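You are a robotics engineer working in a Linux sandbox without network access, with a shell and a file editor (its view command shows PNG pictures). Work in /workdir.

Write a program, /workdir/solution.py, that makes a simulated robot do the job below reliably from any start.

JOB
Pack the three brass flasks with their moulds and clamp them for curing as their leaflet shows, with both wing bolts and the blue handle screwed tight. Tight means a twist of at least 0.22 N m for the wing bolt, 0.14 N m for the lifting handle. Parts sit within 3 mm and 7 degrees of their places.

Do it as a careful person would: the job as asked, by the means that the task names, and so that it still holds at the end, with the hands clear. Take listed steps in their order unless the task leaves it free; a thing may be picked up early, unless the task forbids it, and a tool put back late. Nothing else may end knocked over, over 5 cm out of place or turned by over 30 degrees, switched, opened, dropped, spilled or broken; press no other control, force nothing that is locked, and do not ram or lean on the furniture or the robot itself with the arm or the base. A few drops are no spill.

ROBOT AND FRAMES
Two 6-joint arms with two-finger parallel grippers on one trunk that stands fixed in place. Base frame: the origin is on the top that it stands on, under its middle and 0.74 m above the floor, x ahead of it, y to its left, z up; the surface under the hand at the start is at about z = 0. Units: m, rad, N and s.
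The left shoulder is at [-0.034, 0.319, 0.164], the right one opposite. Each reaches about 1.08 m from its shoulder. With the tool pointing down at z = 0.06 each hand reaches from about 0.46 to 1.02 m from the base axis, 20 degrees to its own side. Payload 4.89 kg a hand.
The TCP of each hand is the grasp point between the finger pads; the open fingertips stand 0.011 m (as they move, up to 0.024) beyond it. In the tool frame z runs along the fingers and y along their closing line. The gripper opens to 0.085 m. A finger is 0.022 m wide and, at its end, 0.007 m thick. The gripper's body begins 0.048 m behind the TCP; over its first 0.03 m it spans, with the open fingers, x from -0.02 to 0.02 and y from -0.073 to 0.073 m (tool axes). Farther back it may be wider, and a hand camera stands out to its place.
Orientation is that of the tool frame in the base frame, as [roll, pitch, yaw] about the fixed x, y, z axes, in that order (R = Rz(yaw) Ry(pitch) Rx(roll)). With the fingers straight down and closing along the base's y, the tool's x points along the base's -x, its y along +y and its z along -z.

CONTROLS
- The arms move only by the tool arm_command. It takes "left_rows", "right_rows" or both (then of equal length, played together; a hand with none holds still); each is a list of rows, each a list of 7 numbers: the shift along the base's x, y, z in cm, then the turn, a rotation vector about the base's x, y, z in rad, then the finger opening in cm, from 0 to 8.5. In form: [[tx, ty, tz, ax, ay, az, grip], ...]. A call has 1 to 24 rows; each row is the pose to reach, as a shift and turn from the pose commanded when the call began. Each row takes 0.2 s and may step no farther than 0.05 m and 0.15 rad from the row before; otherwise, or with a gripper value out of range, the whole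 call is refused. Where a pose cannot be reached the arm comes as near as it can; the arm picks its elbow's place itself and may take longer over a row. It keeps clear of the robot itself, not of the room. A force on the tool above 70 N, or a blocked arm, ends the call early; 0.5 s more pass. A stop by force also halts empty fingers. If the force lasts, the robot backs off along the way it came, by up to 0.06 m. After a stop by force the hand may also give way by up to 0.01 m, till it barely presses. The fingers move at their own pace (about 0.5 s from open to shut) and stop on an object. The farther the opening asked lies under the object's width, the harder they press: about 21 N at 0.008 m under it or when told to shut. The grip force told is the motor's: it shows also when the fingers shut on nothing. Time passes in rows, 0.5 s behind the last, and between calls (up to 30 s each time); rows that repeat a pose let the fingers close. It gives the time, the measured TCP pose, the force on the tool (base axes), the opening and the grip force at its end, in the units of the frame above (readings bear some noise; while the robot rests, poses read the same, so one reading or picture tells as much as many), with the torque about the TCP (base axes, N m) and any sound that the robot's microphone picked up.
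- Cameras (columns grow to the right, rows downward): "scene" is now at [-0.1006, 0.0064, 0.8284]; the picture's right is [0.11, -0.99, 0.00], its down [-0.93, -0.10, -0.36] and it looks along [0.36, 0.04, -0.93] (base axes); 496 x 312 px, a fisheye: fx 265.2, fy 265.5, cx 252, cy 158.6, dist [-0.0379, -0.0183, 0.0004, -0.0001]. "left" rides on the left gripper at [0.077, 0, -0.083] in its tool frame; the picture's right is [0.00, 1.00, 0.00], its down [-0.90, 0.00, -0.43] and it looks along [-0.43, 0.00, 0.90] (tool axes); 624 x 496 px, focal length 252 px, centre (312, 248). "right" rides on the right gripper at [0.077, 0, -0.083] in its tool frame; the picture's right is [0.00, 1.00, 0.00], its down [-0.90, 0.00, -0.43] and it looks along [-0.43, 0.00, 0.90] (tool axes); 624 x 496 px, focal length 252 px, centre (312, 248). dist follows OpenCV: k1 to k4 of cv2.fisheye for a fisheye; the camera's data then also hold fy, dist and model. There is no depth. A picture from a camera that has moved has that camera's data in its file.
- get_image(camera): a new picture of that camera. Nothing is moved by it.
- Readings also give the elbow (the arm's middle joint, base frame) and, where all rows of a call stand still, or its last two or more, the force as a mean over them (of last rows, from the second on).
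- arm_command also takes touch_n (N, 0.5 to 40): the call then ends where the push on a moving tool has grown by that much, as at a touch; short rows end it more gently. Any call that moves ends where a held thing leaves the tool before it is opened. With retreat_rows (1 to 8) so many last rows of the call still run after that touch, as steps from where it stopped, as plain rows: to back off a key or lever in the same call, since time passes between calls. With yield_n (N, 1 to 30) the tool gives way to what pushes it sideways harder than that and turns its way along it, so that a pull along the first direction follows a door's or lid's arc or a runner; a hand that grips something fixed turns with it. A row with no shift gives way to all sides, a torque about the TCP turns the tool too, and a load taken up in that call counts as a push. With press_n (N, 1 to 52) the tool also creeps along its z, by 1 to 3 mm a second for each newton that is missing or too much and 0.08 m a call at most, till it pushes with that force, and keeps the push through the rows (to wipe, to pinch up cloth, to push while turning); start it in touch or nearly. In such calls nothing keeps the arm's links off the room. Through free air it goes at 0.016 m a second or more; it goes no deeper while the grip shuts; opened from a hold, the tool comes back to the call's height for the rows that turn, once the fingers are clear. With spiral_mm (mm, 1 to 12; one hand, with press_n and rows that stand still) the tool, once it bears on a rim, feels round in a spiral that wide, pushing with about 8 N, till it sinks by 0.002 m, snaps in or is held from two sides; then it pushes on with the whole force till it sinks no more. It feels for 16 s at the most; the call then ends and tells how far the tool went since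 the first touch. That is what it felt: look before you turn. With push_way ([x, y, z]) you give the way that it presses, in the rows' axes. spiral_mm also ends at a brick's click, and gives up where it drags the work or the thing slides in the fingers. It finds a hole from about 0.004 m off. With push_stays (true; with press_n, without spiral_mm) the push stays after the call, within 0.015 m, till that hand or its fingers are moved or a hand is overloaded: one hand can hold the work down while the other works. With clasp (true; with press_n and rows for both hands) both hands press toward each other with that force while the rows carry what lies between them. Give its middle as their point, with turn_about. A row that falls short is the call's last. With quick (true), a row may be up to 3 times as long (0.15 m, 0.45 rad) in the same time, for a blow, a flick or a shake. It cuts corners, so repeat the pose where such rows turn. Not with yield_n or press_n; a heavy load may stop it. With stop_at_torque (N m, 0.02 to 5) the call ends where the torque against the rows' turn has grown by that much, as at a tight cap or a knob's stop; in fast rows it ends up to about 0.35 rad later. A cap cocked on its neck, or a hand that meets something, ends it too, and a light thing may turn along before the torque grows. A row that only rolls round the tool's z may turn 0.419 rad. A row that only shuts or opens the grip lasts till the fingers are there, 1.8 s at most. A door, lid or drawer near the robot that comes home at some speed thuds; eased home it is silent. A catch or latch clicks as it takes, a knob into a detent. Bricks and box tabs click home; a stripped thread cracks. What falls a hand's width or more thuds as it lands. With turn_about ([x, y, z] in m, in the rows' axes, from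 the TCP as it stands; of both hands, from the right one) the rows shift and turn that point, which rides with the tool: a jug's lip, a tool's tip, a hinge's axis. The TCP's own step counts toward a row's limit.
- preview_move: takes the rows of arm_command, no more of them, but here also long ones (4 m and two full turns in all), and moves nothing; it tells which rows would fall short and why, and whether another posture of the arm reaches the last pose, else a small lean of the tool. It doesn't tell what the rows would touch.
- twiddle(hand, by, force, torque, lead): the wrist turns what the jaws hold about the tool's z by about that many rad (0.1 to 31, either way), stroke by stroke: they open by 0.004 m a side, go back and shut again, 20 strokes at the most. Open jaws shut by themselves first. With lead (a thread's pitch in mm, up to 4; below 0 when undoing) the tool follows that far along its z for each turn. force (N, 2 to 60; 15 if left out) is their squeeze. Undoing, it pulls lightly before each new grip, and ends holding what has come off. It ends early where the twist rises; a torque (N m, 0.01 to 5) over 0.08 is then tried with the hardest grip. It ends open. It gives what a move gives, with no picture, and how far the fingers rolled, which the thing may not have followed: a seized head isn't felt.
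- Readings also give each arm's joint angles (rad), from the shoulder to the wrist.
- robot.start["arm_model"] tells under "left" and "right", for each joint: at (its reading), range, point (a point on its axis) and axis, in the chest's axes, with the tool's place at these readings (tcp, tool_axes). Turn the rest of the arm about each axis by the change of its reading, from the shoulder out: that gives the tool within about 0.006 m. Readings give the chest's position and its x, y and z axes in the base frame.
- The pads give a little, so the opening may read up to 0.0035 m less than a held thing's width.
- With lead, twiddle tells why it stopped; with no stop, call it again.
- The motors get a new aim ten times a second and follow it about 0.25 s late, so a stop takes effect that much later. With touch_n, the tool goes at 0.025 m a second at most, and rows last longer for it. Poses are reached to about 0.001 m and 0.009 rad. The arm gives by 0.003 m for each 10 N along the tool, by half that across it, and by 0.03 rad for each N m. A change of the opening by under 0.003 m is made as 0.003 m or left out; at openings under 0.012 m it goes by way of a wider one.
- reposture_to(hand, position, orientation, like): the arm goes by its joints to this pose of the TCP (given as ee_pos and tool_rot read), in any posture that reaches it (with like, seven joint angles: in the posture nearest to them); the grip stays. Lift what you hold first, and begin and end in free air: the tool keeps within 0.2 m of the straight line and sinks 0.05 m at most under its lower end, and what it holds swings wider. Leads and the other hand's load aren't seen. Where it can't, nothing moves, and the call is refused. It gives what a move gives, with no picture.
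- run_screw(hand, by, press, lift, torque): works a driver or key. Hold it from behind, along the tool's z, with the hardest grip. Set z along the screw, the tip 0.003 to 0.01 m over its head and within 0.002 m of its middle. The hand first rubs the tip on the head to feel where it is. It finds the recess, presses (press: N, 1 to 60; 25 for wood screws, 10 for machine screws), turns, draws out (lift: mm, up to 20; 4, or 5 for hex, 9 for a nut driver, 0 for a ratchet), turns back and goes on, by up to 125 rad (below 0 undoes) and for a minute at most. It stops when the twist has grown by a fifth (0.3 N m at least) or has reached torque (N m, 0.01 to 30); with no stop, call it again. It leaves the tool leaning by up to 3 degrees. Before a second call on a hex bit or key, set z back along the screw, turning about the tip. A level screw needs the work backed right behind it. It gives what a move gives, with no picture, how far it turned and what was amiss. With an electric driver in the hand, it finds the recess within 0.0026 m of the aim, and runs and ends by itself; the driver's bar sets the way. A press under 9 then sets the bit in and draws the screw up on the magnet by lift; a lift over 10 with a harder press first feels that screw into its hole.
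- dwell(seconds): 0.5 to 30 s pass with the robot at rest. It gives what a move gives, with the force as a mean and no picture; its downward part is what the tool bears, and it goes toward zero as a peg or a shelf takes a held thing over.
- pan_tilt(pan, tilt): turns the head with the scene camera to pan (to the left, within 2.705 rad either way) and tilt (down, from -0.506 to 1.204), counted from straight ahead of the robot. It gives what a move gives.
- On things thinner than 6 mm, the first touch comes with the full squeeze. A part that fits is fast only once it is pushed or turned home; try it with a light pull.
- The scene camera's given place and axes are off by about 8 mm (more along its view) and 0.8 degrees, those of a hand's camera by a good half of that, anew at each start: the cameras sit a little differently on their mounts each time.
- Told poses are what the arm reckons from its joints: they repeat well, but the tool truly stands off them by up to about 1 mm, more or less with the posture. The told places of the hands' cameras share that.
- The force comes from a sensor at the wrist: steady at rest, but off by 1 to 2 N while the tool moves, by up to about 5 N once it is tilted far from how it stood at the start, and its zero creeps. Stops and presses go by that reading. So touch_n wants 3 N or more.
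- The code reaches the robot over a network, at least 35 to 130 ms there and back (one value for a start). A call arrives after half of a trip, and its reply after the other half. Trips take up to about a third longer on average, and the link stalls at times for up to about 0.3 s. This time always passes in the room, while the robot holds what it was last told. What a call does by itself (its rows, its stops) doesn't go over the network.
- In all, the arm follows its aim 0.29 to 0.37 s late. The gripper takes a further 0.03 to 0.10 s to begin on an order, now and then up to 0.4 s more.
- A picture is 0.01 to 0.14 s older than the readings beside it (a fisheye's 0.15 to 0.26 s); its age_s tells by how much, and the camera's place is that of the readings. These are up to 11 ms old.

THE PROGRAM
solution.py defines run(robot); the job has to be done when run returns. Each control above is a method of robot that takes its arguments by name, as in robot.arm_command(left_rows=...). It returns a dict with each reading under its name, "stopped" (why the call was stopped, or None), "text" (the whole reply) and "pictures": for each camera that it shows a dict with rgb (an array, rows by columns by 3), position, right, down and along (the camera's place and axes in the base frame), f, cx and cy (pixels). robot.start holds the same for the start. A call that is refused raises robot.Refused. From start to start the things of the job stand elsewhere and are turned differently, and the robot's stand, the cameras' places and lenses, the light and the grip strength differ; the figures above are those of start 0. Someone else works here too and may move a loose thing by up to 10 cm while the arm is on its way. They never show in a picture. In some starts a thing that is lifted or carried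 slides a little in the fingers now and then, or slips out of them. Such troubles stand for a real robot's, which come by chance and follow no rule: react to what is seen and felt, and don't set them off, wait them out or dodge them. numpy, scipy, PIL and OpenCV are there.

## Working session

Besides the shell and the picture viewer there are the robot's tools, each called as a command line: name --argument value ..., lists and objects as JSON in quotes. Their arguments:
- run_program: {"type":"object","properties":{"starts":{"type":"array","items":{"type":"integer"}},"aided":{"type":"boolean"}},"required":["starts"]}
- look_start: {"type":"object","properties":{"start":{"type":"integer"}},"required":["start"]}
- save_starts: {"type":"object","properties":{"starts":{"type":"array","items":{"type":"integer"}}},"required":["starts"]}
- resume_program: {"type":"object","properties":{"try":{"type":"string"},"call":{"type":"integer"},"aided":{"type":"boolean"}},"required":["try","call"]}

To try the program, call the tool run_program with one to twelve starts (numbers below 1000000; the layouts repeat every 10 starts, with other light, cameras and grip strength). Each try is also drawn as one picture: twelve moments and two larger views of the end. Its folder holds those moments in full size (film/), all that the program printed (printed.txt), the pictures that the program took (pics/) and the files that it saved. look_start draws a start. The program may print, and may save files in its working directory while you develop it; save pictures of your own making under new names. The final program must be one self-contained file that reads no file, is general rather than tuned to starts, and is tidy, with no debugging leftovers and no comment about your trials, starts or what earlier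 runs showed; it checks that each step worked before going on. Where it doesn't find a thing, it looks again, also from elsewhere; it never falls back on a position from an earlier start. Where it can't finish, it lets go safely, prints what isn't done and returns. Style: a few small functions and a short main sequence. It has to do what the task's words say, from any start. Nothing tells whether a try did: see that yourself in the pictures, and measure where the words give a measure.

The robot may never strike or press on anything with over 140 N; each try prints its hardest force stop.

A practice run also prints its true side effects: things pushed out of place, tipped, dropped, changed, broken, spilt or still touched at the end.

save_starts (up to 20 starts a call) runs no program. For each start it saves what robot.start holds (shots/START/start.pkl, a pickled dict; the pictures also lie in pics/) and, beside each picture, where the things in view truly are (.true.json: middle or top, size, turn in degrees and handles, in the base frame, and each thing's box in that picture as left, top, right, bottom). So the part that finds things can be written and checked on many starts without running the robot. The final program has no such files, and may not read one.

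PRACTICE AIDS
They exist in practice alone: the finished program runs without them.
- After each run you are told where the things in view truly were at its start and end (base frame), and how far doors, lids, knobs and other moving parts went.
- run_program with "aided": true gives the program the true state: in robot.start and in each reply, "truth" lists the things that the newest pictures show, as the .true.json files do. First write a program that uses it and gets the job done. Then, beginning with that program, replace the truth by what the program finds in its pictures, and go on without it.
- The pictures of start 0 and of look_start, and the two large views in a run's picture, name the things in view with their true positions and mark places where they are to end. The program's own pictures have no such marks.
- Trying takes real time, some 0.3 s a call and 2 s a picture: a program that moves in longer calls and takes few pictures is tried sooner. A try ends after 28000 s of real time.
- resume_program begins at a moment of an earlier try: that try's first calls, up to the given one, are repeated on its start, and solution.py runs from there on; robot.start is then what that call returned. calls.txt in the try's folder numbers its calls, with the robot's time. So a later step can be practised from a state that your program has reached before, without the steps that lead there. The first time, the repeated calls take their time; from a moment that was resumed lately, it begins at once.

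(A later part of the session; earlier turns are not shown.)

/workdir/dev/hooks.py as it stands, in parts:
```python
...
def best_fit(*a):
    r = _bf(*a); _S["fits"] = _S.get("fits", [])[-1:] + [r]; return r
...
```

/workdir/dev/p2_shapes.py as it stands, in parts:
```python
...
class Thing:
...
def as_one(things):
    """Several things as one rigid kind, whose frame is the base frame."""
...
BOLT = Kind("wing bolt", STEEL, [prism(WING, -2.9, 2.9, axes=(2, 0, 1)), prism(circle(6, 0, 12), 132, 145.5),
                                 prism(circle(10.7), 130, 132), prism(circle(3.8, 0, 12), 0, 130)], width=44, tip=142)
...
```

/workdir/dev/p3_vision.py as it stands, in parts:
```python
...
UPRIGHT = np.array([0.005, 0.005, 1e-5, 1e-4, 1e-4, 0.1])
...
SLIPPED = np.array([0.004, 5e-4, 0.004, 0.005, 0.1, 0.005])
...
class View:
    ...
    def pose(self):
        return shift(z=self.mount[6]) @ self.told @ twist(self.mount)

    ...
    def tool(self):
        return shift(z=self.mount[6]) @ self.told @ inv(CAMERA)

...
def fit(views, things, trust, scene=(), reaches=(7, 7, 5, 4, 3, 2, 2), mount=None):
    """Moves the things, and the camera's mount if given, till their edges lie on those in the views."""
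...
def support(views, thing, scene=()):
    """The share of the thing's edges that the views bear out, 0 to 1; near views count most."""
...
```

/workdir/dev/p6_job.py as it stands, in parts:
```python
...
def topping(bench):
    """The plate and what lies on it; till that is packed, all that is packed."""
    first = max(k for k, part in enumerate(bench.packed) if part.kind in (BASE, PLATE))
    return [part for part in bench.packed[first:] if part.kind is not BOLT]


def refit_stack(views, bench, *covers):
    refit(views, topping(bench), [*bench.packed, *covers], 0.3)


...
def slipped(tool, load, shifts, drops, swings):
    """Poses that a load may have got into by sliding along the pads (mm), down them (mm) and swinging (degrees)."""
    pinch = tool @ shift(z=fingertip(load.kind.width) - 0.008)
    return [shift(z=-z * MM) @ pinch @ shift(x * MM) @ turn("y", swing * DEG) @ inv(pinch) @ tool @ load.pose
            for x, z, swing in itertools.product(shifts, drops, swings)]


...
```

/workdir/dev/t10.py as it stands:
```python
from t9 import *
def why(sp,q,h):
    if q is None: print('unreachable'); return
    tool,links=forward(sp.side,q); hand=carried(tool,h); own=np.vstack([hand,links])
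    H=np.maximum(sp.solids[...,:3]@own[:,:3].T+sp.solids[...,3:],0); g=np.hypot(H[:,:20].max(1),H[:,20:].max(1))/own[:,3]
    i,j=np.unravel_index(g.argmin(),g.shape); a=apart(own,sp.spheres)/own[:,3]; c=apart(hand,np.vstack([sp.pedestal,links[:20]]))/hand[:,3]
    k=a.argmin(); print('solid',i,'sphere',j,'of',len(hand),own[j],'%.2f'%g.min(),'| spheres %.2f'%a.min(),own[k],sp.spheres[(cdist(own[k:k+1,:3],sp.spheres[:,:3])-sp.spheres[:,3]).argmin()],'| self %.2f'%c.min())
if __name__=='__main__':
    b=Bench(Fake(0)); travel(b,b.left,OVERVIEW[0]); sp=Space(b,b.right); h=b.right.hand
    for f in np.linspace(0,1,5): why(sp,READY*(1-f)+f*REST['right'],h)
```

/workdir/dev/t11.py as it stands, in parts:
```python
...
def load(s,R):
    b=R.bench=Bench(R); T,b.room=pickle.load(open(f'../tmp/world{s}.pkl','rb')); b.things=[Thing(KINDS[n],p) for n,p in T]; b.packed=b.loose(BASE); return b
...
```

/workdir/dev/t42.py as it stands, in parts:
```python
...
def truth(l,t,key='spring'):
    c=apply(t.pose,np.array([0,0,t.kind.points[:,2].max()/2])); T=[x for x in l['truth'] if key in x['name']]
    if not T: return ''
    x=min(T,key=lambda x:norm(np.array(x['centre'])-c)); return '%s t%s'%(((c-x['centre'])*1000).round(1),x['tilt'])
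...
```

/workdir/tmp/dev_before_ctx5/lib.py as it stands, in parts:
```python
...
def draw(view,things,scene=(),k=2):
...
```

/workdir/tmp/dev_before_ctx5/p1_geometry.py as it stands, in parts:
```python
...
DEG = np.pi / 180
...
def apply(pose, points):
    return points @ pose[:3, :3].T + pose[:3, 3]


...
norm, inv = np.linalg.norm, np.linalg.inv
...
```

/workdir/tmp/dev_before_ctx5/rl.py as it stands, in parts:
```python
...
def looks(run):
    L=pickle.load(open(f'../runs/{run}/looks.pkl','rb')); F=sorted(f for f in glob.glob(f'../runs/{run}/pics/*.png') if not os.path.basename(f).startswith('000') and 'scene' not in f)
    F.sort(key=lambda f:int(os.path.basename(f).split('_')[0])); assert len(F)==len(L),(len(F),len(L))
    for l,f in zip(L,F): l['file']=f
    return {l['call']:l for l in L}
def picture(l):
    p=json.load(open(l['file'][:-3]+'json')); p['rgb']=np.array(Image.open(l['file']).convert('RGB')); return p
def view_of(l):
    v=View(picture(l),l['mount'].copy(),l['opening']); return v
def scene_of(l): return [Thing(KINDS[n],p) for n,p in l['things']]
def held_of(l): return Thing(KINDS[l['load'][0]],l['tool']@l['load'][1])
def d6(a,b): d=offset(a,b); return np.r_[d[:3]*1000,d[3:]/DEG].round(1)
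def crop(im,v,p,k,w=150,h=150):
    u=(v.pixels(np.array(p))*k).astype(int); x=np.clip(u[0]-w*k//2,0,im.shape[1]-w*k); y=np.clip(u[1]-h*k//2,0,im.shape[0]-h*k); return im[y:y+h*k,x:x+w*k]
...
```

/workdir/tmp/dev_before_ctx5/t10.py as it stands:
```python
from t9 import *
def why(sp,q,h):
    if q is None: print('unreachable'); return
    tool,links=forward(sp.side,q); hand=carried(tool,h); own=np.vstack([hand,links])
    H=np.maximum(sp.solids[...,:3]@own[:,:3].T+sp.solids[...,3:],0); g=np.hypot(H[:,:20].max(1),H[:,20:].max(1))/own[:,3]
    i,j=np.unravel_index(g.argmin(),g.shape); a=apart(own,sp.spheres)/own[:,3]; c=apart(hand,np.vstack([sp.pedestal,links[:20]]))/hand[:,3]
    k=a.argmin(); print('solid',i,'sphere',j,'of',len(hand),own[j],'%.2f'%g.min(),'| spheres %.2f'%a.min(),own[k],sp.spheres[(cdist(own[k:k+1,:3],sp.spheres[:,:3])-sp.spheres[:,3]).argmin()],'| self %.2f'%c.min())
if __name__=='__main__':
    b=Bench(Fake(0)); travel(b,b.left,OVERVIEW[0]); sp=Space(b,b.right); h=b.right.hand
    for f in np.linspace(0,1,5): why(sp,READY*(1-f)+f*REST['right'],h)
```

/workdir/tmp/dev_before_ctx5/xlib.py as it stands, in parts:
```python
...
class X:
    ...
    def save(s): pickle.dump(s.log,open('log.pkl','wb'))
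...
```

```bash
cd /workdir/dev; cat hooks.py rl.py ed.py build.sh resume.sh t46.py t42.py; ls /workdir/runs | tail -20
```

```text
# ================================================================ development hooks
import pickle as _pk, traceback as _tb, base64 as _b64
np.set_printoptions(precision=1, suppress=True, linewidth=250)
_LOG, _LOOKS, _S = open("log.txt", "w", buffering=1), [], dict(calls=0, clock=0.0, truth=[], bench=None, step=0, skip=0, packed=[])
def _log(*a): print("%4d %6.1f" % (_S["calls"], _S["clock"]), *a, file=_LOG)
def _name(a): return a.kind.name if isinstance(a, Thing) else a.name if isinstance(a, Kind) else a.side if isinstance(a, Arm) else "%.3g" % a if isinstance(a, (int, float)) else ""
def _d(a, b): d = offset(a, b); return np.r_[d[:3] * 1000, d[3:] / DEG]
def _truth(thing):
    key = {"lower half": "lower", "upper half": "upper", "pressure plate": "plate", "wing bolt": "bolt"}.get(thing.kind.name, thing.kind.name.split()[-1])
    c = apply(thing.pose, np.array([0, 0, .013 if key == "mould" else thing.kind.points[:, 2].max() / 2]))
    T = [t for t in _S["truth"] if key in t["name"] and (key == "base" or "base" not in t["name"])]
    if not T: return ""
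    t = min(T, key=lambda t: norm(np.array(t["centre"]) - c))
    if norm(np.array(t["centre"]) - c) > .03: return ""
    return "err %s yaw %.1f tilt %s" % ((c - t["centre"]) * 1000, (heading(thing.pose) / DEG - t["yaw"] + 45) % 90 - 45, t.get("tilt"))
class _Robot:
    def __init__(s, r): s.r, s.start, s.Refused = r, r.start, r.Refused
    def __getattr__(s, n):
        def call(**k):
            r = getattr(s.r, n)(**k); _S["calls"] += 1; _S["clock"] = r.get("clock", _S["clock"])
            if n == "get_image" and r.get("truth"): _S["truth"] = r["truth"]["things"] if isinstance(r["truth"], dict) else r["truth"]
            if n == "arm_command":
                side = "left" if "left_rows" in k else "right"
                odd = [l[:260] for l in r["text"].splitlines() if not l.startswith(("clock", "left_", "right_", "chest", "head", "left joints", "right joints", "stopped", "truth"))]
                if odd or r["stopped"] and "as much as was asked" not in r["stopped"]: _log("   !", side, (r["stopped"] or "")[:200] * ("as much as was asked" not in (r["stopped"] or "")), odd, r[side + "_force"])
            return r
        return call
def _wrap(name, after=None, before=None):
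    f = globals()[name]
    def g(*a, **k):
        b = before(*a) if before else None
        try: r = f(*a, **k)
        except Failed as e:
            if after: _log(name, *map(_name, a), "FAILED", e)
            raise
        if after: _log(name, *[n for n in map(_name, a) if n], after(r, b, *a))
        return r
    globals()[name] = g
_look = Arm.look
def _lk(arm):
    v = _look(arm); b = _S["bench"]
    _LOOKS.append(dict(call=_S["calls"], side=arm.side, mount=arm.mount.copy(), opening=float(arm.read("grip_width")), tool=v.tool, aim=arm.aim, things=[(t.kind.name, t.pose) for t in b.things], packed=[b.things.index(t) for t in b.packed], load=arm.load and (arm.load.kind.name, arm.load.pose), truth=_S["truth"]))
    _pk.dump(_LOOKS, open("looks.pkl", "wb")); return v
Arm.look = _lk
_wrap("calibrate", lambda r, _, b, a, *v: a.mount * 1000)
_wrap("recognise", lambda r, _, b, v: "%d views, missing %s" % (len(v), [k.name for k in missing(b.things)]))
_wrap("take", lambda r, _, b, t, p: "%s cost %.1f tilt %.0f aside %.0f w %.4f g %.1f" % (p.arm.side, p.cost, np.arcsin(-p.grip[0, 2]) / DEG, p.aside * 1000, p.arm.read("grip_width"), p.arm.read("grasp_force")))
def _mid(t, p): return p @ shift(*t.kind.points.mean(0))
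_wrap("refit", lambda r, p, v, t, sc, *l: "%s+%d s %.2f moved %s %s" % (t[0].kind.name, len(t) - 1, support(v, Thing(as_one(t), np.eye(4)), [x for x in sc if x not in t]), _d(_mid(t[0], p), _mid(t[0], t[0].pose))[[0, 1, 5]], _truth(t[0])), lambda v, t, *a: t[0].pose)
_bf = best_fit
def best_fit(*a):
    r = _bf(*a); _S["fits"] = _S.get("fits", [])[-1:] + [r]; return r
_wrap("sight_load", lambda r, p, v, l: "s %.2f/%.2f slid %s (free %s) %s" % (*[f[1] for f in _S["fits"]], _d(np.eye(4), inv(p) @ l.pose)[:5], _d(np.eye(4), inv(v.tool @ p) @ _S["fits"][1][0].pose)[[0, 2, 4]], _truth(Thing(l.kind, v.tool @ l.pose))), lambda v, l: l.pose)
_wrap("set_down", lambda r, _, b, a, g: "%s miss %s F %s" % (r, _d(g, a.pose @ a.load.pose), a.read("force")))
_wrap("find_screw", lambda r, p, v, t: "s %.2f moved %s %s" % (_S["fits"][-1][1], _d(p, t.pose)[[0, 1, 5]], _truth(t)), lambda v, t: t.pose)
_wrap("insert", lambda r, _, b, k, seat: "on seat %s on base %s" % (_d(seat(), r.pose)[[0, 1, 5]], _d(b.packed[0].pose, r.pose)[[0, 1, 5]]), lambda b, k, seat: _save(b, k.name))
_roll = Arm.roll
def _rl(a, angle, *r, **k):
    _roll(a, angle, *r, **k)
    if angle > 0 and a.gripping: _S.setdefault("T", []).append("%.0f" % (a.read("ft_torque")[2] * 100)); _S["end"] = "at %s F %s w %.1f g %.0f" % (a.pose[:3, 3] * 1000, a.read("force"), a.read("grip_width") * 1000, a.read("grasp_force"))
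Arm.roll = _rl
_wrap("stroke", lambda r, i, a, *_: "idle %.0f/%.0f %s %s" % (i * 100, a.read("ft_torque")[2] * 100, " ".join(_S.pop("T")), _S["end"]), lambda a, *_: a.read("ft_torque")[2])
def _yaws(b, arm):
    arm.look(); B = [t for t in _S["truth"] if "base" in t["name"]] or [dict(centre=b.packed[0].place, yaw=heading(b.packed[0].pose) / DEG)]; B = B[0]; p = np.array(B["centre"])
    return "base %.0f,%.0f " % tuple(p[:2] * 1000) + " ".join("%d:%.0f,%.0f/%.0f" % (round(t["centre"][2] * 1000), *((t["centre"] - p)[:2] * 1000), (t["yaw"] - B["yaw"] + 90) % 180 - 90) for t in sorted(_S["truth"], key=lambda t: t["centre"][2]) if norm(t["centre"][:2] - p[:2]) < .02 and "mould" not in t["name"] and "base" not in t["name"] and "handle" not in t["name"])
_wrap("tighten", lambda r, n, b, *a: _yaws(b, b.left) if _S["truth"] and n < _S["calls"] else "", lambda b, t, q: (b.torques[t] < q and _save(b, "tighten"), _S["calls"])[1])
_wrap("square_up", lambda r, _, b, *a: _yaws(b, b.left) if _S["truth"] else "", lambda b, *a: _save(b, "square up"))
_wrap("put_back", lambda r, _, b, *a: "")
_wrap("recover", lambda r, _, b: [(t.kind.name[:5], (t.place * 1000).round().tolist(), round(np.arccos(min(t.pose[2, 2], 1)) / DEG)) for t in b.things if t not in b.packed and (t.pose[2, 2] < .999 or t.place[2] > .005)], lambda b: _save(b, "recover"))
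def _save(b, what):
    _pk.dump(dict(things=[(t.kind.name, t.pose) for t in b.things], packed=[b.things.index(t) for t in b.packed], room=b.room, arms=[(x.mount, x.bias, x.aim, x.opening) for x in b.arms], work=[(b.strokes[t], b.torques[t]) for t in b.packed], expected=b.expected and (b.expected.kind.name, b.expected.pose)), open("state%04d.pkl" % _S["calls"], "wb"))
    _log("==", what)
_init = Bench.__init__
def _bi(b, robot): _init(b, robot); _S["bench"] = b
Bench.__init__ = _bi
def _resume(blob, calls):
    st = _pk.loads(_b64.b64decode(blob)); K = {k.name: k for k in [*KIT, BOLT, RACK]}
    def sv(b):
        b.things = [Thing(K[n], p) for n, p in st["things"]]; b.packed = [b.things[i] for i in st["packed"]]; b.room = st["room"]
        for x, (m, bias, aim, op) in zip(b.arms, st["arms"]): x.mount, x.aim, x.opening = m, aim, op; x.bias = bias if np.shape(bias) == (3,) else np.zeros(3)
        for t, (n, q) in zip(b.packed, st.get("work", [])): b.strokes[t], b.torques[t] = n, q
        if st.get("expected"): b.expected = Thing(K[st["expected"][0]], st["expected"][1])
        _S.update(calls=calls)
    globals()["survey"] = sv
_run = run
def run(robot):
    try: _run(_Robot(robot))
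    except Exception: _log(_tb.format_exc()); raise
    finally: _log("end")
_play = Arm.play
def _pl(a, steps, **k):
    goal = moved(a.aim, steps[-1])
    try: return _play(a, steps, **k)
    except Failed as e:
        _log("   play failed:", e, "miss", _d(goal, a.pose), "F", a.read("force"), "at", a.pose[:3, 3] * 1000, "q", a.joints.round(2).tolist(), _S.pop("T", "")); raise
Arm.play = _pl
_wrap("sight_bolt", lambda r, p, b, a, v: "s %.2f change %s other %s %s" % (min(f[1] for f in _S["fits"]), _d(a.pose @ p, a.pose @ a.load.pose), b.other(a).side, _truth(Thing(BOLT, a.pose @ a.load.pose))), lambda b, a, v: a.load.pose)
_wrap("draw_out", lambda r, _, b, a, p: "%s from %s to %s" % (a.side, p[4][:3, 3] * 1000, p[5][:3, 3] * 1000))
from t11 import *
import glob
from PIL import Image
def looks(run):
    L=pickle.load(open(f'../runs/{run}/looks.pkl','rb')); F=sorted(f for f in glob.glob(f'../runs/{run}/pics/*.png') if not os.path.basename(f).startswith('000') and 'scene' not in f)
    F.sort(key=lambda f:int(os.path.basename(f).split('_')[0])); assert len(F)==len(L),(len(F),len(L))
    for l,f in zip(L,F): l['file']=f
    return {l['call']:l for l in L}
def picture(l):
    p=json.load(open(l['file'][:-3]+'json')); p['rgb']=np.array(Image.open(l['file']).convert('RGB')); return p
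def view_of(l):
    v=View(picture(l),l['mount'].copy(),l['opening']); return v
def scene_of(l): return [Thing(KINDS[n],p) for n,p in l['things']]
def held_of(l): return Thing(KINDS[l['load'][0]],l['tool']@l['load'][1])
def d6(a,b): d=offset(a,b); return np.r_[d[:3]*1000,d[3:]/DEG].round(1)
def crop(im,v,p,k,w=150,h=150):
    u=(v.pixels(np.array(p))*k).astype(int); x=np.clip(u[0]-w*k//2,0,im.shape[1]-w*k); y=np.clip(u[1]-h*k//2,0,im.shape[0]-h*k); return im[y:y+h*k,x:x+w*k]
def save(ims,name='../tmp/v.png',cols=3):
    ims=list(ims); ims+=[ims[0]*0]*(-len(ims)%cols); Image.fromarray(np.vstack([np.hstack(ims[i:i+cols]) for i in range(0,len(ims),cols)])).save(name)
def sub(f,a,b,n=1):
    s=open(f).read(); assert s.count(a)>=1,(f,a); open(f,'w').write(s.replace(a,b) if n==0 else s.replace(a,b,n))
def between(f,a,b,new):
    s=open(f).read(); i=s.index(a); j=s.index(b,i) if b else len(s); open(f,'w').write(s[:i]+new+s[j:])
P1,P2,P3,P4,P5,P6='p1_geometry.py p2_shapes.py p3_vision.py p4_motion.py p5_survey.py p6_job.py'.split()
cd /workdir/dev; cat p1_geometry.py p2_shapes.py p3_vision.py p4_motion.py p5_survey.py p6_job.py $* > ../solution.py; python3 -m py_compile ../solution.py && wc -l ../solution.py; rm -rf ../__pycache__
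# resume.sh RUN STATE_NO CALL [extra.py]
cd /workdir/dev; python3 -c "
import base64;print('_resume(%r,$3)'%base64.b64encode(open('../runs/$1/state%04d.pkl'%$2,'rb').read()))" > _res.py; bash build.sh hooks.py _res.py $4
from t42 import *
class A: pass
for run in sorted(glob.glob('../runs/026*')+glob.glob('../runs/02[345]*')):
    run=os.path.basename(run)
    try: L=looks(run)
    except Exception: continue
    ks=sorted(L)
    for i,c in enumerate(ks[:-1]):
        l=L[c]; n=L[ks[i+1]]
        if not(l['load'] and l['load'][0]=='wing bolt' and n['side']!=l['side']): continue
        own,aside=view_of(l),view_of(n); b=A(); b.things=scene_of(l); b.packed=[b.things[k] for k in l['packed']]; arm=A(); arm.aim=l['aim']; arm.load=Thing(BOLT,l['load'][1]); b.other=lambda a:a
        lib.views_from=lambda *a:[aside]; lib.rest=lambda *a:None; S=[]; bf=best_fit
        def bf2(*a): r=bf(*a); S.append(r[1]); return r
        lib.best_fit=bf2; a=own.tool@arm.load.pose
        try: sight_bolt(b,arm,own)
        except Failed as e: print(run,c,e); continue
        h=own.tool@arm.load.pose; t=Thing(BOLT,h); ch=d6(a,h); R=own.tool[:3,:3]
        print(run[4:],c,np.round(S,2).tolist(),'change',ch[:5],'in tool',(R.T@ch[:3])[:2],truth(n,t,'bolt'),'tilt %.1f'%(np.arccos(h[2,2])/DEG))
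from rl import *
def truth(l,t,key='spring'):
    c=apply(t.pose,np.array([0,0,t.kind.points[:,2].max()/2])); T=[x for x in l['truth'] if key in x['name']]
    if not T: return ''
    x=min(T,key=lambda x:norm(np.array(x['centre'])-c)); return '%s t%s'%(((c-x['centre'])*1000).round(1),x['tilt'])
np.set_printoptions(precision=1,suppress=True,linewidth=200)
if __name__=='__main__':
  for run in sorted(glob.glob('../runs/026*'))+['../runs/027_start18'][:0]:
    run=os.path.basename(run); L=looks(run); ks=sorted(L)
    for i,c in enumerate(ks):
        l=L[c]
        if not(l['load'] and l['load'][0]=='spring' and not L[ks[i-1]]['load']): continue
        p=L[ks[i-1]]; v=view_of(p); sc=scene_of(p); t=min((t for t in sc if t.kind is SPRING),key=lambda t:norm(t.place-p['tool'][:3,3])); a=t.pose
        fit([v],[t],UPRIGHT,sc); s='table %.2f %s %s'%(support([v],t,sc),d6(a,t.pose)[:2],truth(p,t))
        v=view_of(l); h=held_of(l); a=h.pose; fit([v],[h],AS_GRIPPED); s+=' | grip %.2f x%.1f %s'%(support([v],h),(inv(a)@h.pose)[0,3]*1000,truth(l,h))
        h,sc_=best_fit([v],SPRING,[shift(z=-z*MM)@a for z in (0,4,8)],np.array([5e-5,5e-4,.004,.005,1e-4,.005]),[]); s+=' | slid %.2f z%.1f'%(sc_,(inv(a)@h.pose)[2,3]*1000)
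        h,sc_=best_fit([v],SPRING,[shift(z=-z*MM)@a for z in (0,4,8)],np.array([4e-3,5e-4,.004,.005,1e-4,.005]),[]); s+=' | xz %.2f %s'%(sc_,(inv(a)@h.pose)[[0,2],3]*1000)
        print(run[4:],c,s)
026_start15
026_start16
026_start17
026_start18
026_start19
026_start5
026_start8
027_start18
028_start11
028_start12
028_start13
028_start14
028_start15
028_start16
028_start17
028_start18
028_start19
028_start20
028_start5
028_start8
```

```bash
cd /workdir/dev; sed -n 1,25p t11.py; cat > t49.py <<'EOF'
from t42 import *
import sys
def pairs(pat):
  for run in sorted(glob.glob('../runs/'+pat)):
    run=os.path.basename(run)
    try: L=looks(run)
    except Exception as e: continue
    ks=sorted(L)
    for i,c in enumerate(ks[:-1]):
        l=L[c]; n=L[ks[i+1]]
        if l['load'] and l['load'][0]=='wing bolt' and n['side']!=l['side']: yield run,c,l,n
class A: pass
def bench_of(l):
    b=A(); b.things=scene_of(l); b.packed=[b.things[k] for k in l['packed']]; return b
if __name__=='__main__':
  PL=np.array([5e-4,.004,.004,.1,.005,.005])
  for run,c,l,n in pairs('02[68]*'):
    own,aside=view_of(l),view_of(n); b=bench_of(l); load=Thing(BOLT,l['load'][1]); a=own.tool@load.pose
    cover=Thing(BOLT,a)
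    try: refit_stack([own],b,cover)
    except Failed as e: print(run,c,e); continue
    stack=Thing(as_one(topping(b)),np.eye(4)); others=[t for t in b.packed if t not in topping(b)]+[cover]
    fit([aside],[stack],UPRIGHT,others); ss=support([aside],stack,others)
    mid=topping(b)[0].place; corr=(apply(stack.pose,mid)-mid)*1000
    aside.told=inv(stack.pose)@aside.told
    poses=slipped(own.tool,load,[0],(0,4,9),range(-21,22,3))
    t,s=best_fit([aside],BOLT,poses,SLIPPED,[]); h1=t.pose; 
    fit([own,aside],[t],SLIPPED*[1,2,1,1,1,1],reaches=(3,3,2,2))
    R=own.tool[:3,:3]; f=lambda h: np.r_[R.T@d6(a,h)[:3],R.T@d6(a,h)[3:]]
    print(run[4:],c,'stack %.2f'%ss,corr[:2],'aside %.2f'%s,f(h1)[:5],'joint %.2f %.2f'%(support([own],t),support([aside],t)),f(t.pose)[:5],truth(n,t,'bolt'),'tilt %.1f'%(np.arccos(t.pose[2,2])/DEG))
EOF
time python3 t49.py
```

```text
from t10 import *
import lib
KINDS={k.name:k for k in [*KIT,BOLT,RACK]}
def load(s,R):
    b=R.bench=Bench(R); T,b.room=pickle.load(open(f'../tmp/world{s}.pkl','rb')); b.things=[Thing(KINDS[n],p) for n,p in T]; b.packed=b.loose(BASE); return b
class V: pass
def look(arm): v=V(); v.tool=arm.aim; return v
def sb(bench,arm,own):
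    bolt = arm.aim @ arm.load.pose
    angles = [(heading(arm.aim) / DEG + way * yaw, tilt) for yaw in (90, 120, 60, 140, 40) for way in (1, -1) for tilt in (40, 25)]
    v=views_from(bench, bench.other(arm), vantages(bolt[:3, 3], 0.3, angles), 1)[0]; rest(bench,bench.other(arm))
    out.append('side%+.0f'%(((heading(v.tool)-heading(arm.aim))/DEG+180)%360-180))
def stub():
    sd=lib.set_down; lib.set_down=lambda *a:sd(*a) or True
    Arm.look=look; lib.visible_edges=lambda *a:[]; Arm.feel_for_hole=lambda a:None; lib.sight_load=lambda v,l:None; lib.find_screw=lambda v,t:None; lib.sight_bolt=sb; lib.fit=lambda *a,**k:None; lib.support=lambda *a,**k:1
    def sv(b): room=b.room; b.room=Bench(b.left.robot).room; travel(b,b.left,OVERVIEW[0]); b.right.sweep(b.right.joints,READY); rest(b,b.right); b.room=room; rest(b,b.left); out.append('rv%d'%len(views_from(b,b.right,vantages(b.packed[0].place),9)))
    lib.survey=sv; su=lib.views_of_stack; lib.views_of_stack=lambda b,n:(lambda v:out.append("sv"+",".join("%.0f"%(heading(x.tool)/DEG%360) for x in v)) or v)(su(b,n)); lib.recover=lambda b:None
    n=[0]; do=lib.draw_out
    def draw_out(b,arm,path):
        t=min(b.things,key=lambda t:norm(t.place[:2]-path[4][:2,3])); w=(path[5]-path[4])[:3,3]; do(b,arm,path); t.pose=shift(*w*(1-.012/norm(w)))@t.pose; out.append('DRAW%s%s yaw%.0f tilt%.0f'%(arm.side[0],w.round(3),heading(path[0])/DEG,np.arccos(-path[0][2,2])/DEG))
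    lib.draw_out=draw_out
    def st(arm,kind,angle,torque,free):
        arm.roll(angle,0); n[0]+=1; return n[0]%2==0
    lib.stroke=st
    tk=lib.take
start10 377 stack 0.65 [0.1 0.1] aside 0.75 [ 3.8 -0.  -1.3  0.   1.3] joint 0.60 0.74 [ 3.8 -0.7 -1.1  0.1  1.2]  tilt 1.3
start10 402 stack 0.66 [-0.2  0.4] aside 0.65 [ 2.  -0.2 -2.   0.1  1.1] joint 0.71 0.65 [ 2.3  0.1 -1.8  0.   1.2]  tilt 1.5
start11 350 stack 0.57 [-1.2 -0.5] aside 0.63 [ 1.7  0.2 -1.   0.   0.4] joint 0.76 0.63 [ 1.7  0.1 -1.   0.   0.4]  tilt 0.2
start11 374 stack 0.61 [-0.4 -0.1] aside 0.60 [ 1.9 -0.3 -0.6  0.1  0.6] joint 0.83 0.61 [ 1.8  0.5 -0.9 -0.2  0.7]  tilt 0.7
start13 373 stack 0.63 [-2.   0.6] aside 0.74 [ 3.4  0.1 -0.2 -0.   1.3] joint 0.75 0.73 [ 3.3 -0.1 -0.  -0.1  1.2]  tilt 1.0
start15 587 stack 0.66 [-1.6  1.5] aside 0.65 [ 3.2  0.   0.3 -0.   1.7] joint 0.65 0.65 [ 3.3  1.   0.5 -0.3  1.7]  tilt 1.6
start15 632 stack 0.60 [-2.6  3.2] aside 0.70 [ 3.1  0.3 -0.4 -0.1  1.5] joint 0.75 0.71 [ 2.9  0.8 -0.2 -0.4  1.3]  tilt 1.1
start15 643 stack 0.60 [-3.   2.7] aside 0.71 [-0.7  0.3  0.6 -0.  -0. ] joint 0.79 0.72 [-0.5  0.1  0.6 -0.1  0.1]  tilt 0.2
start18 356 stack 0.57 [ 0.6 -0.6] aside 0.69 [ 3.6  0.  -1.6 -0.1  1.5] joint 0.52 0.69 [ 3.5  0.6 -1.5 -0.3  1.3]  tilt 1.5
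start18 379 stack 0.62 [2.  0.2] aside 0.63 [-0.3 -0.2 -0.5  0.2  0.3] joint 0.65 0.62 [-0.1 -0.6 -0.1  0.2  0.2]  tilt 0.3
start19 387 stack 0.58 [0.  0.9] aside 0.55 [ 6.   0.   0.5 -0.   2.2] joint 0.56 0.52 [ 6.2 -0.3  0.2  0.   2.5]  tilt 2.3
start19 409 stack 0.56 [-0.6  2. ] aside 0.56 [ 1.8 -0.2 -2.5  0.   1.3] joint 0.61 0.50 [ 2.1 -0.9 -1.8  0.3  1.3]  tilt 1.2
start19 421 stack 0.66 [-0.7  1.7] aside 0.56 [ 1.4 -0.2  3.9  0.  -0. ] joint 0.21 0.57 [ 1.6 -0.5  4.1  0.1  0.1]  tilt 0.1
start19 434 stack 0.66 [-0.5  1.5] aside 0.59 [ 2.  -0.2  3.3  0.1  0.1] joint 0.26 0.59 [ 2.  -0.5  3.4  0.1  0.1]  tilt 0.2
start19 447 stack 0.67 [-0.6  1.6] aside 0.57 [ 2.6 -0.2  2.2  0.   0.3] joint 0.20 0.58 [ 2.5 -0.5  2.1  0.1  0.3]  tilt 0.2
start19 459 stack 0.67 [-0.6  1.7] aside 0.56 [ 1.5 -0.2  3.7  0.   0.3] joint 0.21 0.56 [ 1.3 -0.4  3.6  0.3  0.2]  tilt 0.1
start19 472 stack 0.55 [-0.4  2.3] aside 0.54 [ 1.  -0.1  0.3  0.   0.6] joint 0.27 0.54 [ 1.1 -0.1  0.6  0.   0.6]  tilt 0.7
start5 418 stack 0.65 [-0.2  2.5] aside 0.68 [ 2.9  0.2 -0.8 -0.1  1.1] joint 0.68 0.68 [ 2.8  1.1 -0.5 -0.4  1. ]  tilt 1.0
start5 441 stack 0.68 [0.8 0.9] aside 0.77 [ 2.7 -0.2 -1.2 -0.1  0.6] joint 0.78 0.76 [ 2.8 -0.5 -1.5  0.1  0.8]  tilt 0.7
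start5 455 stack 0.68 [0.2 1. ] aside 0.76 [-7.6 -0.2  1.4  0.1 -3. ] joint 0.83 0.76 [-7.8 -0.2  1.3  0.  -3. ]  tilt 3.1
start5 470 stack 0.68 [0.6 1.5] aside 0.76 [-8.1 -0.3  0.9  0.1 -3.1] joint 0.74 0.76 [-8.1 -0.4  0.9  0.1 -3. ]  tilt 3.0
start8 410 stack 0.67 [-0.3 -1.7] aside 0.71 [ 2.6  0.1 -0.6  0.   1. ] joint 0.77 0.71 [ 2.7  0.3 -0.6 -0.2  1. ]  tilt 1.0
start8 433 stack 0.70 [-0.7  0.2] aside 0.67 [-1.6 -0.1  0.8  0.   0.1] joint 0.72 0.66 [-1.9  0.8  1.2 -0.4 -0.2]  tilt 0.4
start11 390 stack 0.59 [-0.4 -0.4] aside 0.68 [ 2.7 -0.1 -1.   0.   1.3] joint 0.49 0.65 [ 2.7 -0.4 -0.7  0.2  1.2]  tilt 1.0
start11 412 stack 0.70 [-0.5  0.1] aside 0.66 [ 0.6 -0.2 -0.6  0.1  0.4] joint 0.68 0.62 [ 0.9 -0.6  0.1  0.2  0.4]  tilt 0.7
start12 370 stack 0.74 [-0.2  2.4] aside 0.67 [ 2.3  0.2  6.5 -0.1  0.8] joint 0.43 0.63 [ 2.5 -0.2  6.1 -0.   0.9]  tilt 1.0
start12 392 stack 0.71 [-0.1  2. ] aside 0.69 [3.2 0.1 1.3 0.  1.1] joint 0.59 0.68 [ 3.1 -0.5  1.2  0.2  1.1]  tilt 1.3
start13 424 stack 0.67 [-1.5  1.5] aside 0.76 [ 3.7  0.1 -0.3 -0.   1.4] joint 0.70 0.76 [ 3.8  0.6 -0.4 -0.1  1.3]  tilt 1.4
start13 449 stack 0.73 [0.7 1.6] aside 0.66 [ 1.2 -0.2 -0.7  0.1  0.7] joint 0.73 0.65 [ 0.9  0.4 -0.7 -0.   0.6]  tilt 0.7
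start15 472 stack 0.70 [-0.5  1.3] aside 0.80 [ 3.5  0.3 -1.  -0.   1.6] joint 0.43 0.79 [ 3.4  0.8 -0.9 -0.2  1.5]  tilt 1.6
start15 495 stack 0.72 [-1.4  1.4] aside 0.68 [ 4.8 -0.4 -1.7  0.1  2.3] joint 0.77 0.65 [ 4.8 -0.2 -1.4 -0.   2.1]  tilt 1.9
start16 436 stack 0.61 [-1.9 -2.1] aside 0.69 [ 1.4  0.1 -1.1 -0.1  0.6] joint 0.68 0.69 [ 1.5  0.4 -1.1 -0.1  0.5]  tilt 0.4
start16 458 stack 0.66 [-2.7 -1.3] aside 0.72 [ 1.5 -0.2 -1.2  0.2  0.4] joint 0.71 0.68 [ 1.5 -0.3 -0.9  0.2  0.2]  tilt 0.2
start17 480 stack 0.72 [-0.8 -2.1] aside 0.75 [-1.  -0.2 -0.3 -0.  -0.4] joint 0.41 0.75 [-0.9 -0.2 -0.2 -0.1 -0.4]  tilt 0.7
start17 492 stack 0.73 [-0.1 -1.5] aside 0.67 [ 0.1  0.   1.9 -0.1 -0. ] joint 0.39 0.68 [ 0.4 -0.3  1.2  0.1  0.1]  tilt 0.2
start17 514 stack 0.75 [-2.2 -0.5] aside 0.66 [ 3.6 -0.3 -1.4  0.1 -0.3] joint 0.64 0.66 [ 3.5 -0.1 -1.2  0.  -0.5]  tilt 0.7
start18 353 stack 0.65 [ 0.4 -1.1] aside 0.59 [ 5.  -0.2  1.5  0.   1.7] joint 0.61 0.53 [ 5.2 -0.3  0.5  0.   1.9]  tilt 1.8
start18 365 stack 0.64 [-0.3 -1. ] aside 0.63 [-1.5  0.1 -1.2 -0.  -0.6] joint 0.49 0.64 [-1.5  0.5 -0.8 -0.5 -0.6]  tilt 0.7
start18 380 stack 0.63 [ 0.4 -0.8] aside 0.68 [ 2.4 -0.7 11.6  0.   0.8] joint 0.37 0.67 [ 2.5 -0.8 11.7  0.   0.8]  tilt 0.7
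start18 396 stack 0.63 [ 0.7 -1. ] aside 0.58 [0.4 0.1 0.6 0.  0. ] joint 0.35 0.58 [ 0.5  0.4  0.6 -0.2  0.1]  tilt 0.3
start18 411 stack 0.64 [0.6 0.2] aside 0.62 [-0.3  0.1  1.5 -0.1 -0.2] joint 0.31 0.61 [-0.3 -0.   1.5 -0.  -0.2]  tilt 0.2
start18 423 stack 0.65 [ 0.9 -0.5] aside 0.60 [ 0.7 -0.8 11.7  0.  -0.1] joint 0.30 0.61 [ 0.8 -0.7 11.6  0.  -0. ]  tilt 0.1
start19 383 stack 0.55 [-0.   1.5] aside 0.68 [ 4.3 -0.2 -1.1  0.   1.9] joint 0.40 0.65 [ 4.4  0.1 -0.7  0.   1.9]  tilt 1.6
start19 405 stack 0.60 [-0.   1.5] aside 0.56 [ 2.  -0.3 -1.9  0.   1.1] joint 0.50 0.53 [ 2.4 -0.4 -1.5  0.1  1.2]  tilt 1.3
start20 434 stack 0.65 [-1.8  1.4] aside 0.65 [ 3.1  0.  -0.8  0.   1.5] joint 0.34 0.66 [ 3.1  0.2 -0.9  0.   1.4]  tilt 1.3
start20 457 stack 0.69 [-2.2  1.4] aside 0.64 [ 2.9 -0.1 -1.7  0.1  1.7] joint 0.66 0.59 [ 3.1  0.6 -1.3 -0.1  1.7]  tilt 1.6
start5 670 stack 0.71 [-0.8  2.1] aside 0.74 [ 0.8 -0.1 -1.1 -0.   0.2] joint 0.76 0.74 [ 0.8 -0.1 -1.   0.1  0.2]  tilt 0.2
start5 694 stack 0.69 [0.1 1.8] aside 0.73 [ 5.7  0.1 -2.1 -0.   1.9] joint 0.84 0.73 [ 5.6  0.1 -2.  -0.   1.9]  tilt 1.8
start8 409 stack 0.69 [-0.4 -1.1] aside 0.79 [ 1.5  0.1 -0.3  0.   0.6] joint 0.67 0.78 [ 1.5  0.1 -0.   0.   0.6]  tilt 0.6
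start8 421 stack 0.69 [-0.8 -1.2] aside 0.71 [ 0.9 -0.   0.2  0.   0.6] joint 0.52 0.70 [ 0.7 -0.   0.2 -0.1  0.5]  tilt 0.5
start8 443 stack 0.76 [-0.9 -0.1] aside 0.69 [ 1.8 -0.2 -1.   0.1  1. ] joint 0.67 0.67 [ 2.3 -1.  -1.1  0.3  1.2]  tilt 1.3
real	0m36.574s
user	0m36.113s
sys	0m0.237s
```

```bash
cd /workdir/dev; grep -n -A14 "== wing bolt" ../runs/028_start12/log.txt | cut -c1-220 | head -30; echo; grep -A45 "== wing bolt" ../runs/028_start18/log.txt | cut -c1-220 | head -50; cat t47.py | head -20; grep -n "def draw" -A12 t10.py t*.py | head -30
```

```text
166: 362  603.7 == wing bolt
167- 364  607.7 refit 0.5 wing bolt+0 s 0.84 moved [-0.1 -1.   0.8] err [ 0.6 -2.   0.3] yaw 0.4 tilt 1
168- 368  615.0 take wing bolt left cost 0.8 tilt 8 aside 0 w 0.0440 g 37.3
169- 377  638.5 refit 0.3 pressure plate+3 s 0.74 moved [-0.4  2.  -0.3] err [-0.1  1.8 -0.8] yaw 0.1 tilt 0
170- 377  638.5 refit 0.3 pressure plate+3 s 0.81 moved [ 0.2 -2.3  0.1] err [ 0.1 -0.5 -0.8] yaw 0.2 tilt 0
171- 377  638.5 sight_bolt left s 0.75 change [ 0.1  1.7  0.1  0.9 -0.3 -0.1] other right 
172- 377  638.5 refit 0.3 pressure plate+3 s 0.80 moved [ 0.  -0.1  0.1] err [ 0.1 -0.6 -0.8] yaw 0.3 tilt 0
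173- 381  647.9 set_down left True miss [-0.7 -1.2  0.2 -0.2  0.2  0. ] F [-0.1 -0.5  1. ]
174- 384  650.6 refit 0.3 pressure plate+3 s 0.70 moved [-0.2  0.5  0.4] err [-0.1 -1.1 -0.8] yaw -0.3 tilt 0
175- 384  650.6 refit 0.4 wing bolt+0 s 0.79 moved [0.4 1.  0.2] 
176- 384  650.6 insert wing bolt on seat [   1.1    2.4 -179.8] on base [  19.1   59.6 -179.8]
177: 384  650.6 == wing bolt
178- 386  654.9 refit 0.5 wing bolt+0 s 0.82 moved [-0.7 -0.9  0.1] 
179- 390  662.2 take wing bolt left cost 2.1 tilt 24 aside 0 w 0.0440 g 37.6
180- 400  687.6 refit 0.3 pressure plate+3 s 0.71 moved [0.1 2.5 0.3] err [ 0.1  1.4 -0.8] yaw -0.0 tilt 0
181- 400  687.6 refit 0.3 pressure plate+3 s 0.73 moved [ 0.1 -1.9  0.4] err [ 0.2 -0.5 -0.8] yaw 0.3 tilt 0
182- 400  687.6 sight_bolt left s 0.80 change [ 0.2  2.6  0.4  1.2 -0.3 -0.1] other right 
183- 400  687.6 refit 0.3 pressure plate+3 s 0.73 moved [-0.  -0.1 -0. ] err [ 0.2 -0.5 -0.8] yaw 0.3 tilt 0
184- 404  697.2 set_down left True miss [-1.  -0.3  0.7  0.1  0.3  0. ] F [0.1 0.2 0.3]
185- 407  699.9 refit 0.3 pressure plate+3 s 0.61 moved [-0.1 -0.2 -0.8] err [ 0.1 -0.7 -0.8] yaw 0.5 tilt 0
186- 407  699.9 refit 0.4 wing bolt+0 s 0.75 moved [ 0.3 -0.1  0.4] 
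187- 407  699.9 insert wing bolt on seat [   0.7    0.2 -179.6] on base [ -17.3  -57.1 -179.6]
188- 407  699.9 == tighten
189- 409  703.8 find_screw wing bolt s 0.59 moved [-1.1 -1.6 -1. ] 
190- 416  715.4 stroke left wing bolt 1.78 0.14 1 idle -2/-2 2 at [273.6 -94.3 222.1] F [ 3.4 -4.5 -0.3] w 44.0 g 38
191- 421  723.9 stroke left wing bolt 3.14 0.14 1 idle -1/-1 2 at [272.8 -94.  221.4] F [-3.4  0.1  0. ] w 44.0 g 37

 345  569.8 == wing bolt
 347  573.4 refit 0.5 wing bolt+0 s 0.74 moved [ 0.3 -1.9  0.3] err [-0.4 -1.3  0.3] yaw -0.8 tilt 1
 351  580.1 take wing bolt left cost 0.2 tilt -0 aside 0 w 0.0439 g 38.2
 360  604.8 refit 0.3 pressure plate+3 s 0.65 moved [ 0.1 -0.7 -0.6] err [-0.4 -0.  -0.8] yaw -0.6 tilt 0
 360  604.8 refit 0.3 pressure plate+3 s 0.60 moved [-0.   0.8  0.7] err [-0.5  0.7 -0.8] yaw 0.2 tilt 0
 360  604.8 sight_bolt left s 0.58 change [-10.2   5.    0.    1.6   1.6  -0. ] other right 
 360  604.8 refit 0.3 pressure plate+3 s 0.59 moved [0.  0.1 0.1] err [-0.5  0.8 -0.8] yaw 0.2 tilt 0
 362  607.5 set_down left False miss [  1.    0.1 122.8   0.3  -0.   -0.1] F [-0.5  0.6  0.4]
 375  634.8 refit 0.3 pressure plate+3 s 0.64 moved [ 0.1 -0.8 -0.6] err [-0.3  0.  -0.8] yaw -0.4 tilt 0
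 375  634.8 refit 0.3 pressure plate+3 s 0.58 moved [0.7 0.4 1.4] err [ 0.3  0.4 -0.8] yaw 1.0 tilt 0
 375  634.8 sight_bolt left s 0.64 change [-11.4  -1.5  -0.1  -0.4   2.9  -0. ] other right 
 375  634.8 refit 0.3 pressure plate+3 s 0.57 moved [0.2 0.  0.2] err [ 0.5  0.5 -0.8] yaw 1.2 tilt 0
 377  638.7 set_down left False miss [ 0.5 -1.4 95.9 -0.   0.2 -0. ] F [-1.6  0.6  0.1]
 389  664.9 refit 0.3 pressure plate+3 s 0.63 moved [-0.5 -0.6 -1.7] err [-0.1 -0.1 -0.8] yaw -0.5 tilt 0
 389  664.9 refit 0.3 pressure plate+3 s 0.65 moved [-0.4  0.4  0.3] err [-0.5  0.3 -0.8] yaw -0.1 tilt 0
 389  664.9 sight_bolt left s 0.64 change [-11.    2.   -0.    0.8   2.5   0. ] other right 
 389  664.9 refit 0.3 pressure plate+3 s 0.65 moved [-0. -0.  0.] err [-0.5  0.3 -0.8] yaw -0.1 tilt 0
 393  674.0 set_down left False miss [ 1.  -0.5 -6.2  0.  -0.4 -0. ] F [ 0.8  0.9 -0.6]
 404  700.0 refit 0.3 pressure plate+3 s 0.64 moved [1.4 0.  4.4] err [-0.1 -0.7 -0.8] yaw -0.8 tilt 0
 404  700.0 refit 0.3 pressure plate+3 s 0.67 moved [-0.7  0.7  0.6] err [-0.8 -0.  -0.8] yaw -0.2 tilt 0
 404  700.0 sight_bolt left s 0.58 change [ 8.7 -0.5  0.  -0.3 -1.9 -0. ] other right 
 404  700.0 refit 0.3 pressure plate+3 s 0.67 moved [ 0.  -0.   0.1] err [-0.8 -0.  -0.8] yaw -0.1 tilt 0
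 408  709.3 set_down left False miss [-0.3  0.7 -5.7  0.1  0.2 -0.1] F [-0.9  0.4 -0.3]
 418  733.9 refit 0.3 pressure plate+3 s 0.63 moved [-1.1 -0.2  3.9] err [ 0.2 -0.2 -0.8] yaw -1.2 tilt 0
 418  733.9 refit 0.3 pressure plate+3 s 0.67 moved [-1.1  0.1  0.5] err [-0.9 -0.1 -0.8] yaw -0.8 tilt 0
 418  733.9 sight_bolt left s 0.60 change [ 5.3 -0.5  0.   0.  -0.1 -0. ] other right 
 418  733.9 refit 0.3 pressure plate+3 s 0.67 moved [-0. -0.  0.] err [-1.  -0.1 -0.8] yaw -0.7 tilt 0
 420  737.8 set_down left False miss [-10.1   0.   95.7   0.   -0.   -0.1] F [-1.1 -0.1  0.9]
 430  761.9 refit 0.3 pressure plate+3 s 0.65 moved [ 1.2 -0.1 -0.3] err [ 0.2 -0.2 -0.8] yaw -1.1 tilt 0
 430  761.9 refit 0.3 pressure plate+3 s 0.60 moved [-0.8  0.3  0.4] err [-0.6  0.1 -0.8] yaw -0.6 tilt 0
 430  761.9 sight_bolt left s 0.53 change [ 4.7  0.2  0.   0.1 -1.6 -0. ] other right 
 430  761.9 refit 0.3 pressure plate+3 s 0.60 moved [0. 0. 0.] err [-0.6  0.1 -0.8] yaw -0.6 tilt 0
 432  765.8 set_down left False miss [-10.5  -1.1  96.1  -0.1  -0.   -0.1] F [-1.1  1.   0.4]
 433  766.9 insert  wing bolt  FAILED the wing bolt does not go into its place
 433  766.9 == recover
 436  773.9    play failed: the left arm fell short miss [-0.1  0.3  8.3 -0.2 -0.2 -0. ] F [-2.4  1.1 14.2] at [ 496.8 -318.2  198. ] q [0.89, 0.91, 0.66, 1.66, 1.6, -0.87] 
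 436  773.9 put_back  left FAILED the left arm fell short
 436  773.9 recover  FAILED the left arm fell short
 436  773.9 == recover
 437  776.7    play failed: the left arm fell short miss [-0.  -0.  -8.3  0.1  0.1  0.1] F [-1.   0.5 -1.5] at [ 462.6 -312.5  220.2] q [0.92, 0.83, 0.74, 1.66, 1.6, -0.84] 
 437  776.7 put_back  left FAILED the left arm fell short
 437  776.7 recover  FAILED the left arm fell short
 437  776.7 == recover
 443  791.3 put_back left 
 464  825.6 refit 0.3 pressure plate+3 s 0.58 moved [0.3 0.1 0.5] err [-0.3  0.3 -0.8] yaw -0.3 tilt 0
 464  825.6 recognise 9 views, missing ['wing bolt']
from t42 import *
ims=[]
L=looks('028_start18'); ks=sorted(L); cs=[c for c in ks if L[c]['load'] and L[c]['load'][0]=='wing bolt'][:3]
for c in cs[:1]:
    l=L[c]; n=L[ks[ks.index(c)+1]]; h=held_of(l)
    for x in (l,n):
        v=view_of(x); sc=scene_of(x)
        ims.append(crop(cv2.resize(picture(x)['rgb'],None,fx=3,fy=3,interpolation=cv2.INTER_CUBIC),v,h.place+[0,0,.05],3,200,230))
        ims.append(crop(draw(v,[h],sc,k=3),v,h.place+[0,0,.05],3,200,230))
save(ims,cols=2)
t11.py:19:    def draw_out(b,arm,path):
t11.py-20-        t=min(b.things,key=lambda t:norm(t.place[:2]-path[4][:2,3])); w=(path[5]-path[4])[:3,3]; do(b,arm,path); t.pose=shift(*w*(1-.012/norm(w)))@t.pose; out.append('DRAW%s%s yaw%.0f tilt%.0f'%(arm.side[0],w.round(3),heading(path[0])/DEG,np.arccos(-path[0][2,2])/DEG))
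t11.py-21-    lib.draw_out=draw_out
t11.py-22-    def st(arm,kind,angle,torque,free):
t11.py-23-        arm.roll(angle,0); n[0]+=1; return n[0]%2==0
t11.py-24-    lib.stroke=st
t11.py-25-    tk=lib.take
t11.py-26-    def take(b,t,p):
t11.py-27-        sp=Space(b,p.arm,REST[b.other(p.arm).side]); tl=np.arcsin(-p.grip[0,2]); d=(p.grip-grip_on(t.kind,tl))[:3,3]*1000; pin=sp.pinch_at(approach(t.pose@p.spin@p.grip,p.aside),hand_spheres(p.opening))
t11.py-28-        out.append(t.kind.name[:3]+('R' if p.arm.side=='right' else '')+('%+.0f'%(tl/DEG) if abs(tl)>.01 else '')+('x%.0f'%d[0] if abs(d[0])>1 else '')+('s' if p.aside else '')+('^' if d[2]>1 else '')+('n' if p.opening<t.kind.width+.008 else '')+('(%.0f)'%pin if pin>2.5 else ''))
t11.py-29-        return tk(b,t,p)
t11.py-30-    lib.take=take; tg=lib.reach_screw
t11.py-31-    def gs(b,t): a,x=tg(b,t); out.append('turn:'+a.side[0]); return a,x
```

```bash
cd /workdir/dev; cat > t50.py <<'EOF'
from t49 import *
ims=[]
for run,c,l,n in pairs('028_start1[289]'):
    if (run[9:],c) not in (('12',370),('18',380),('19',383)): continue
    h=held_of(l)
    for x in (l,n):
        v=view_of(x); sc=scene_of(x)
        ims.append(crop(cv2.resize(picture(x)['rgb'],None,fx=2,fy=2,interpolation=cv2.INTER_CUBIC),v,h.place+[0,0,.09 if x is n else .12],2,200,230))
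        ims.append(crop(draw(v,[h],sc,k=2),v,h.place+[0,0,.09 if x is n else .12],2,200,230))
save(ims,cols=4)
EOF
python3 t50.py
```

```text
(no output)
```

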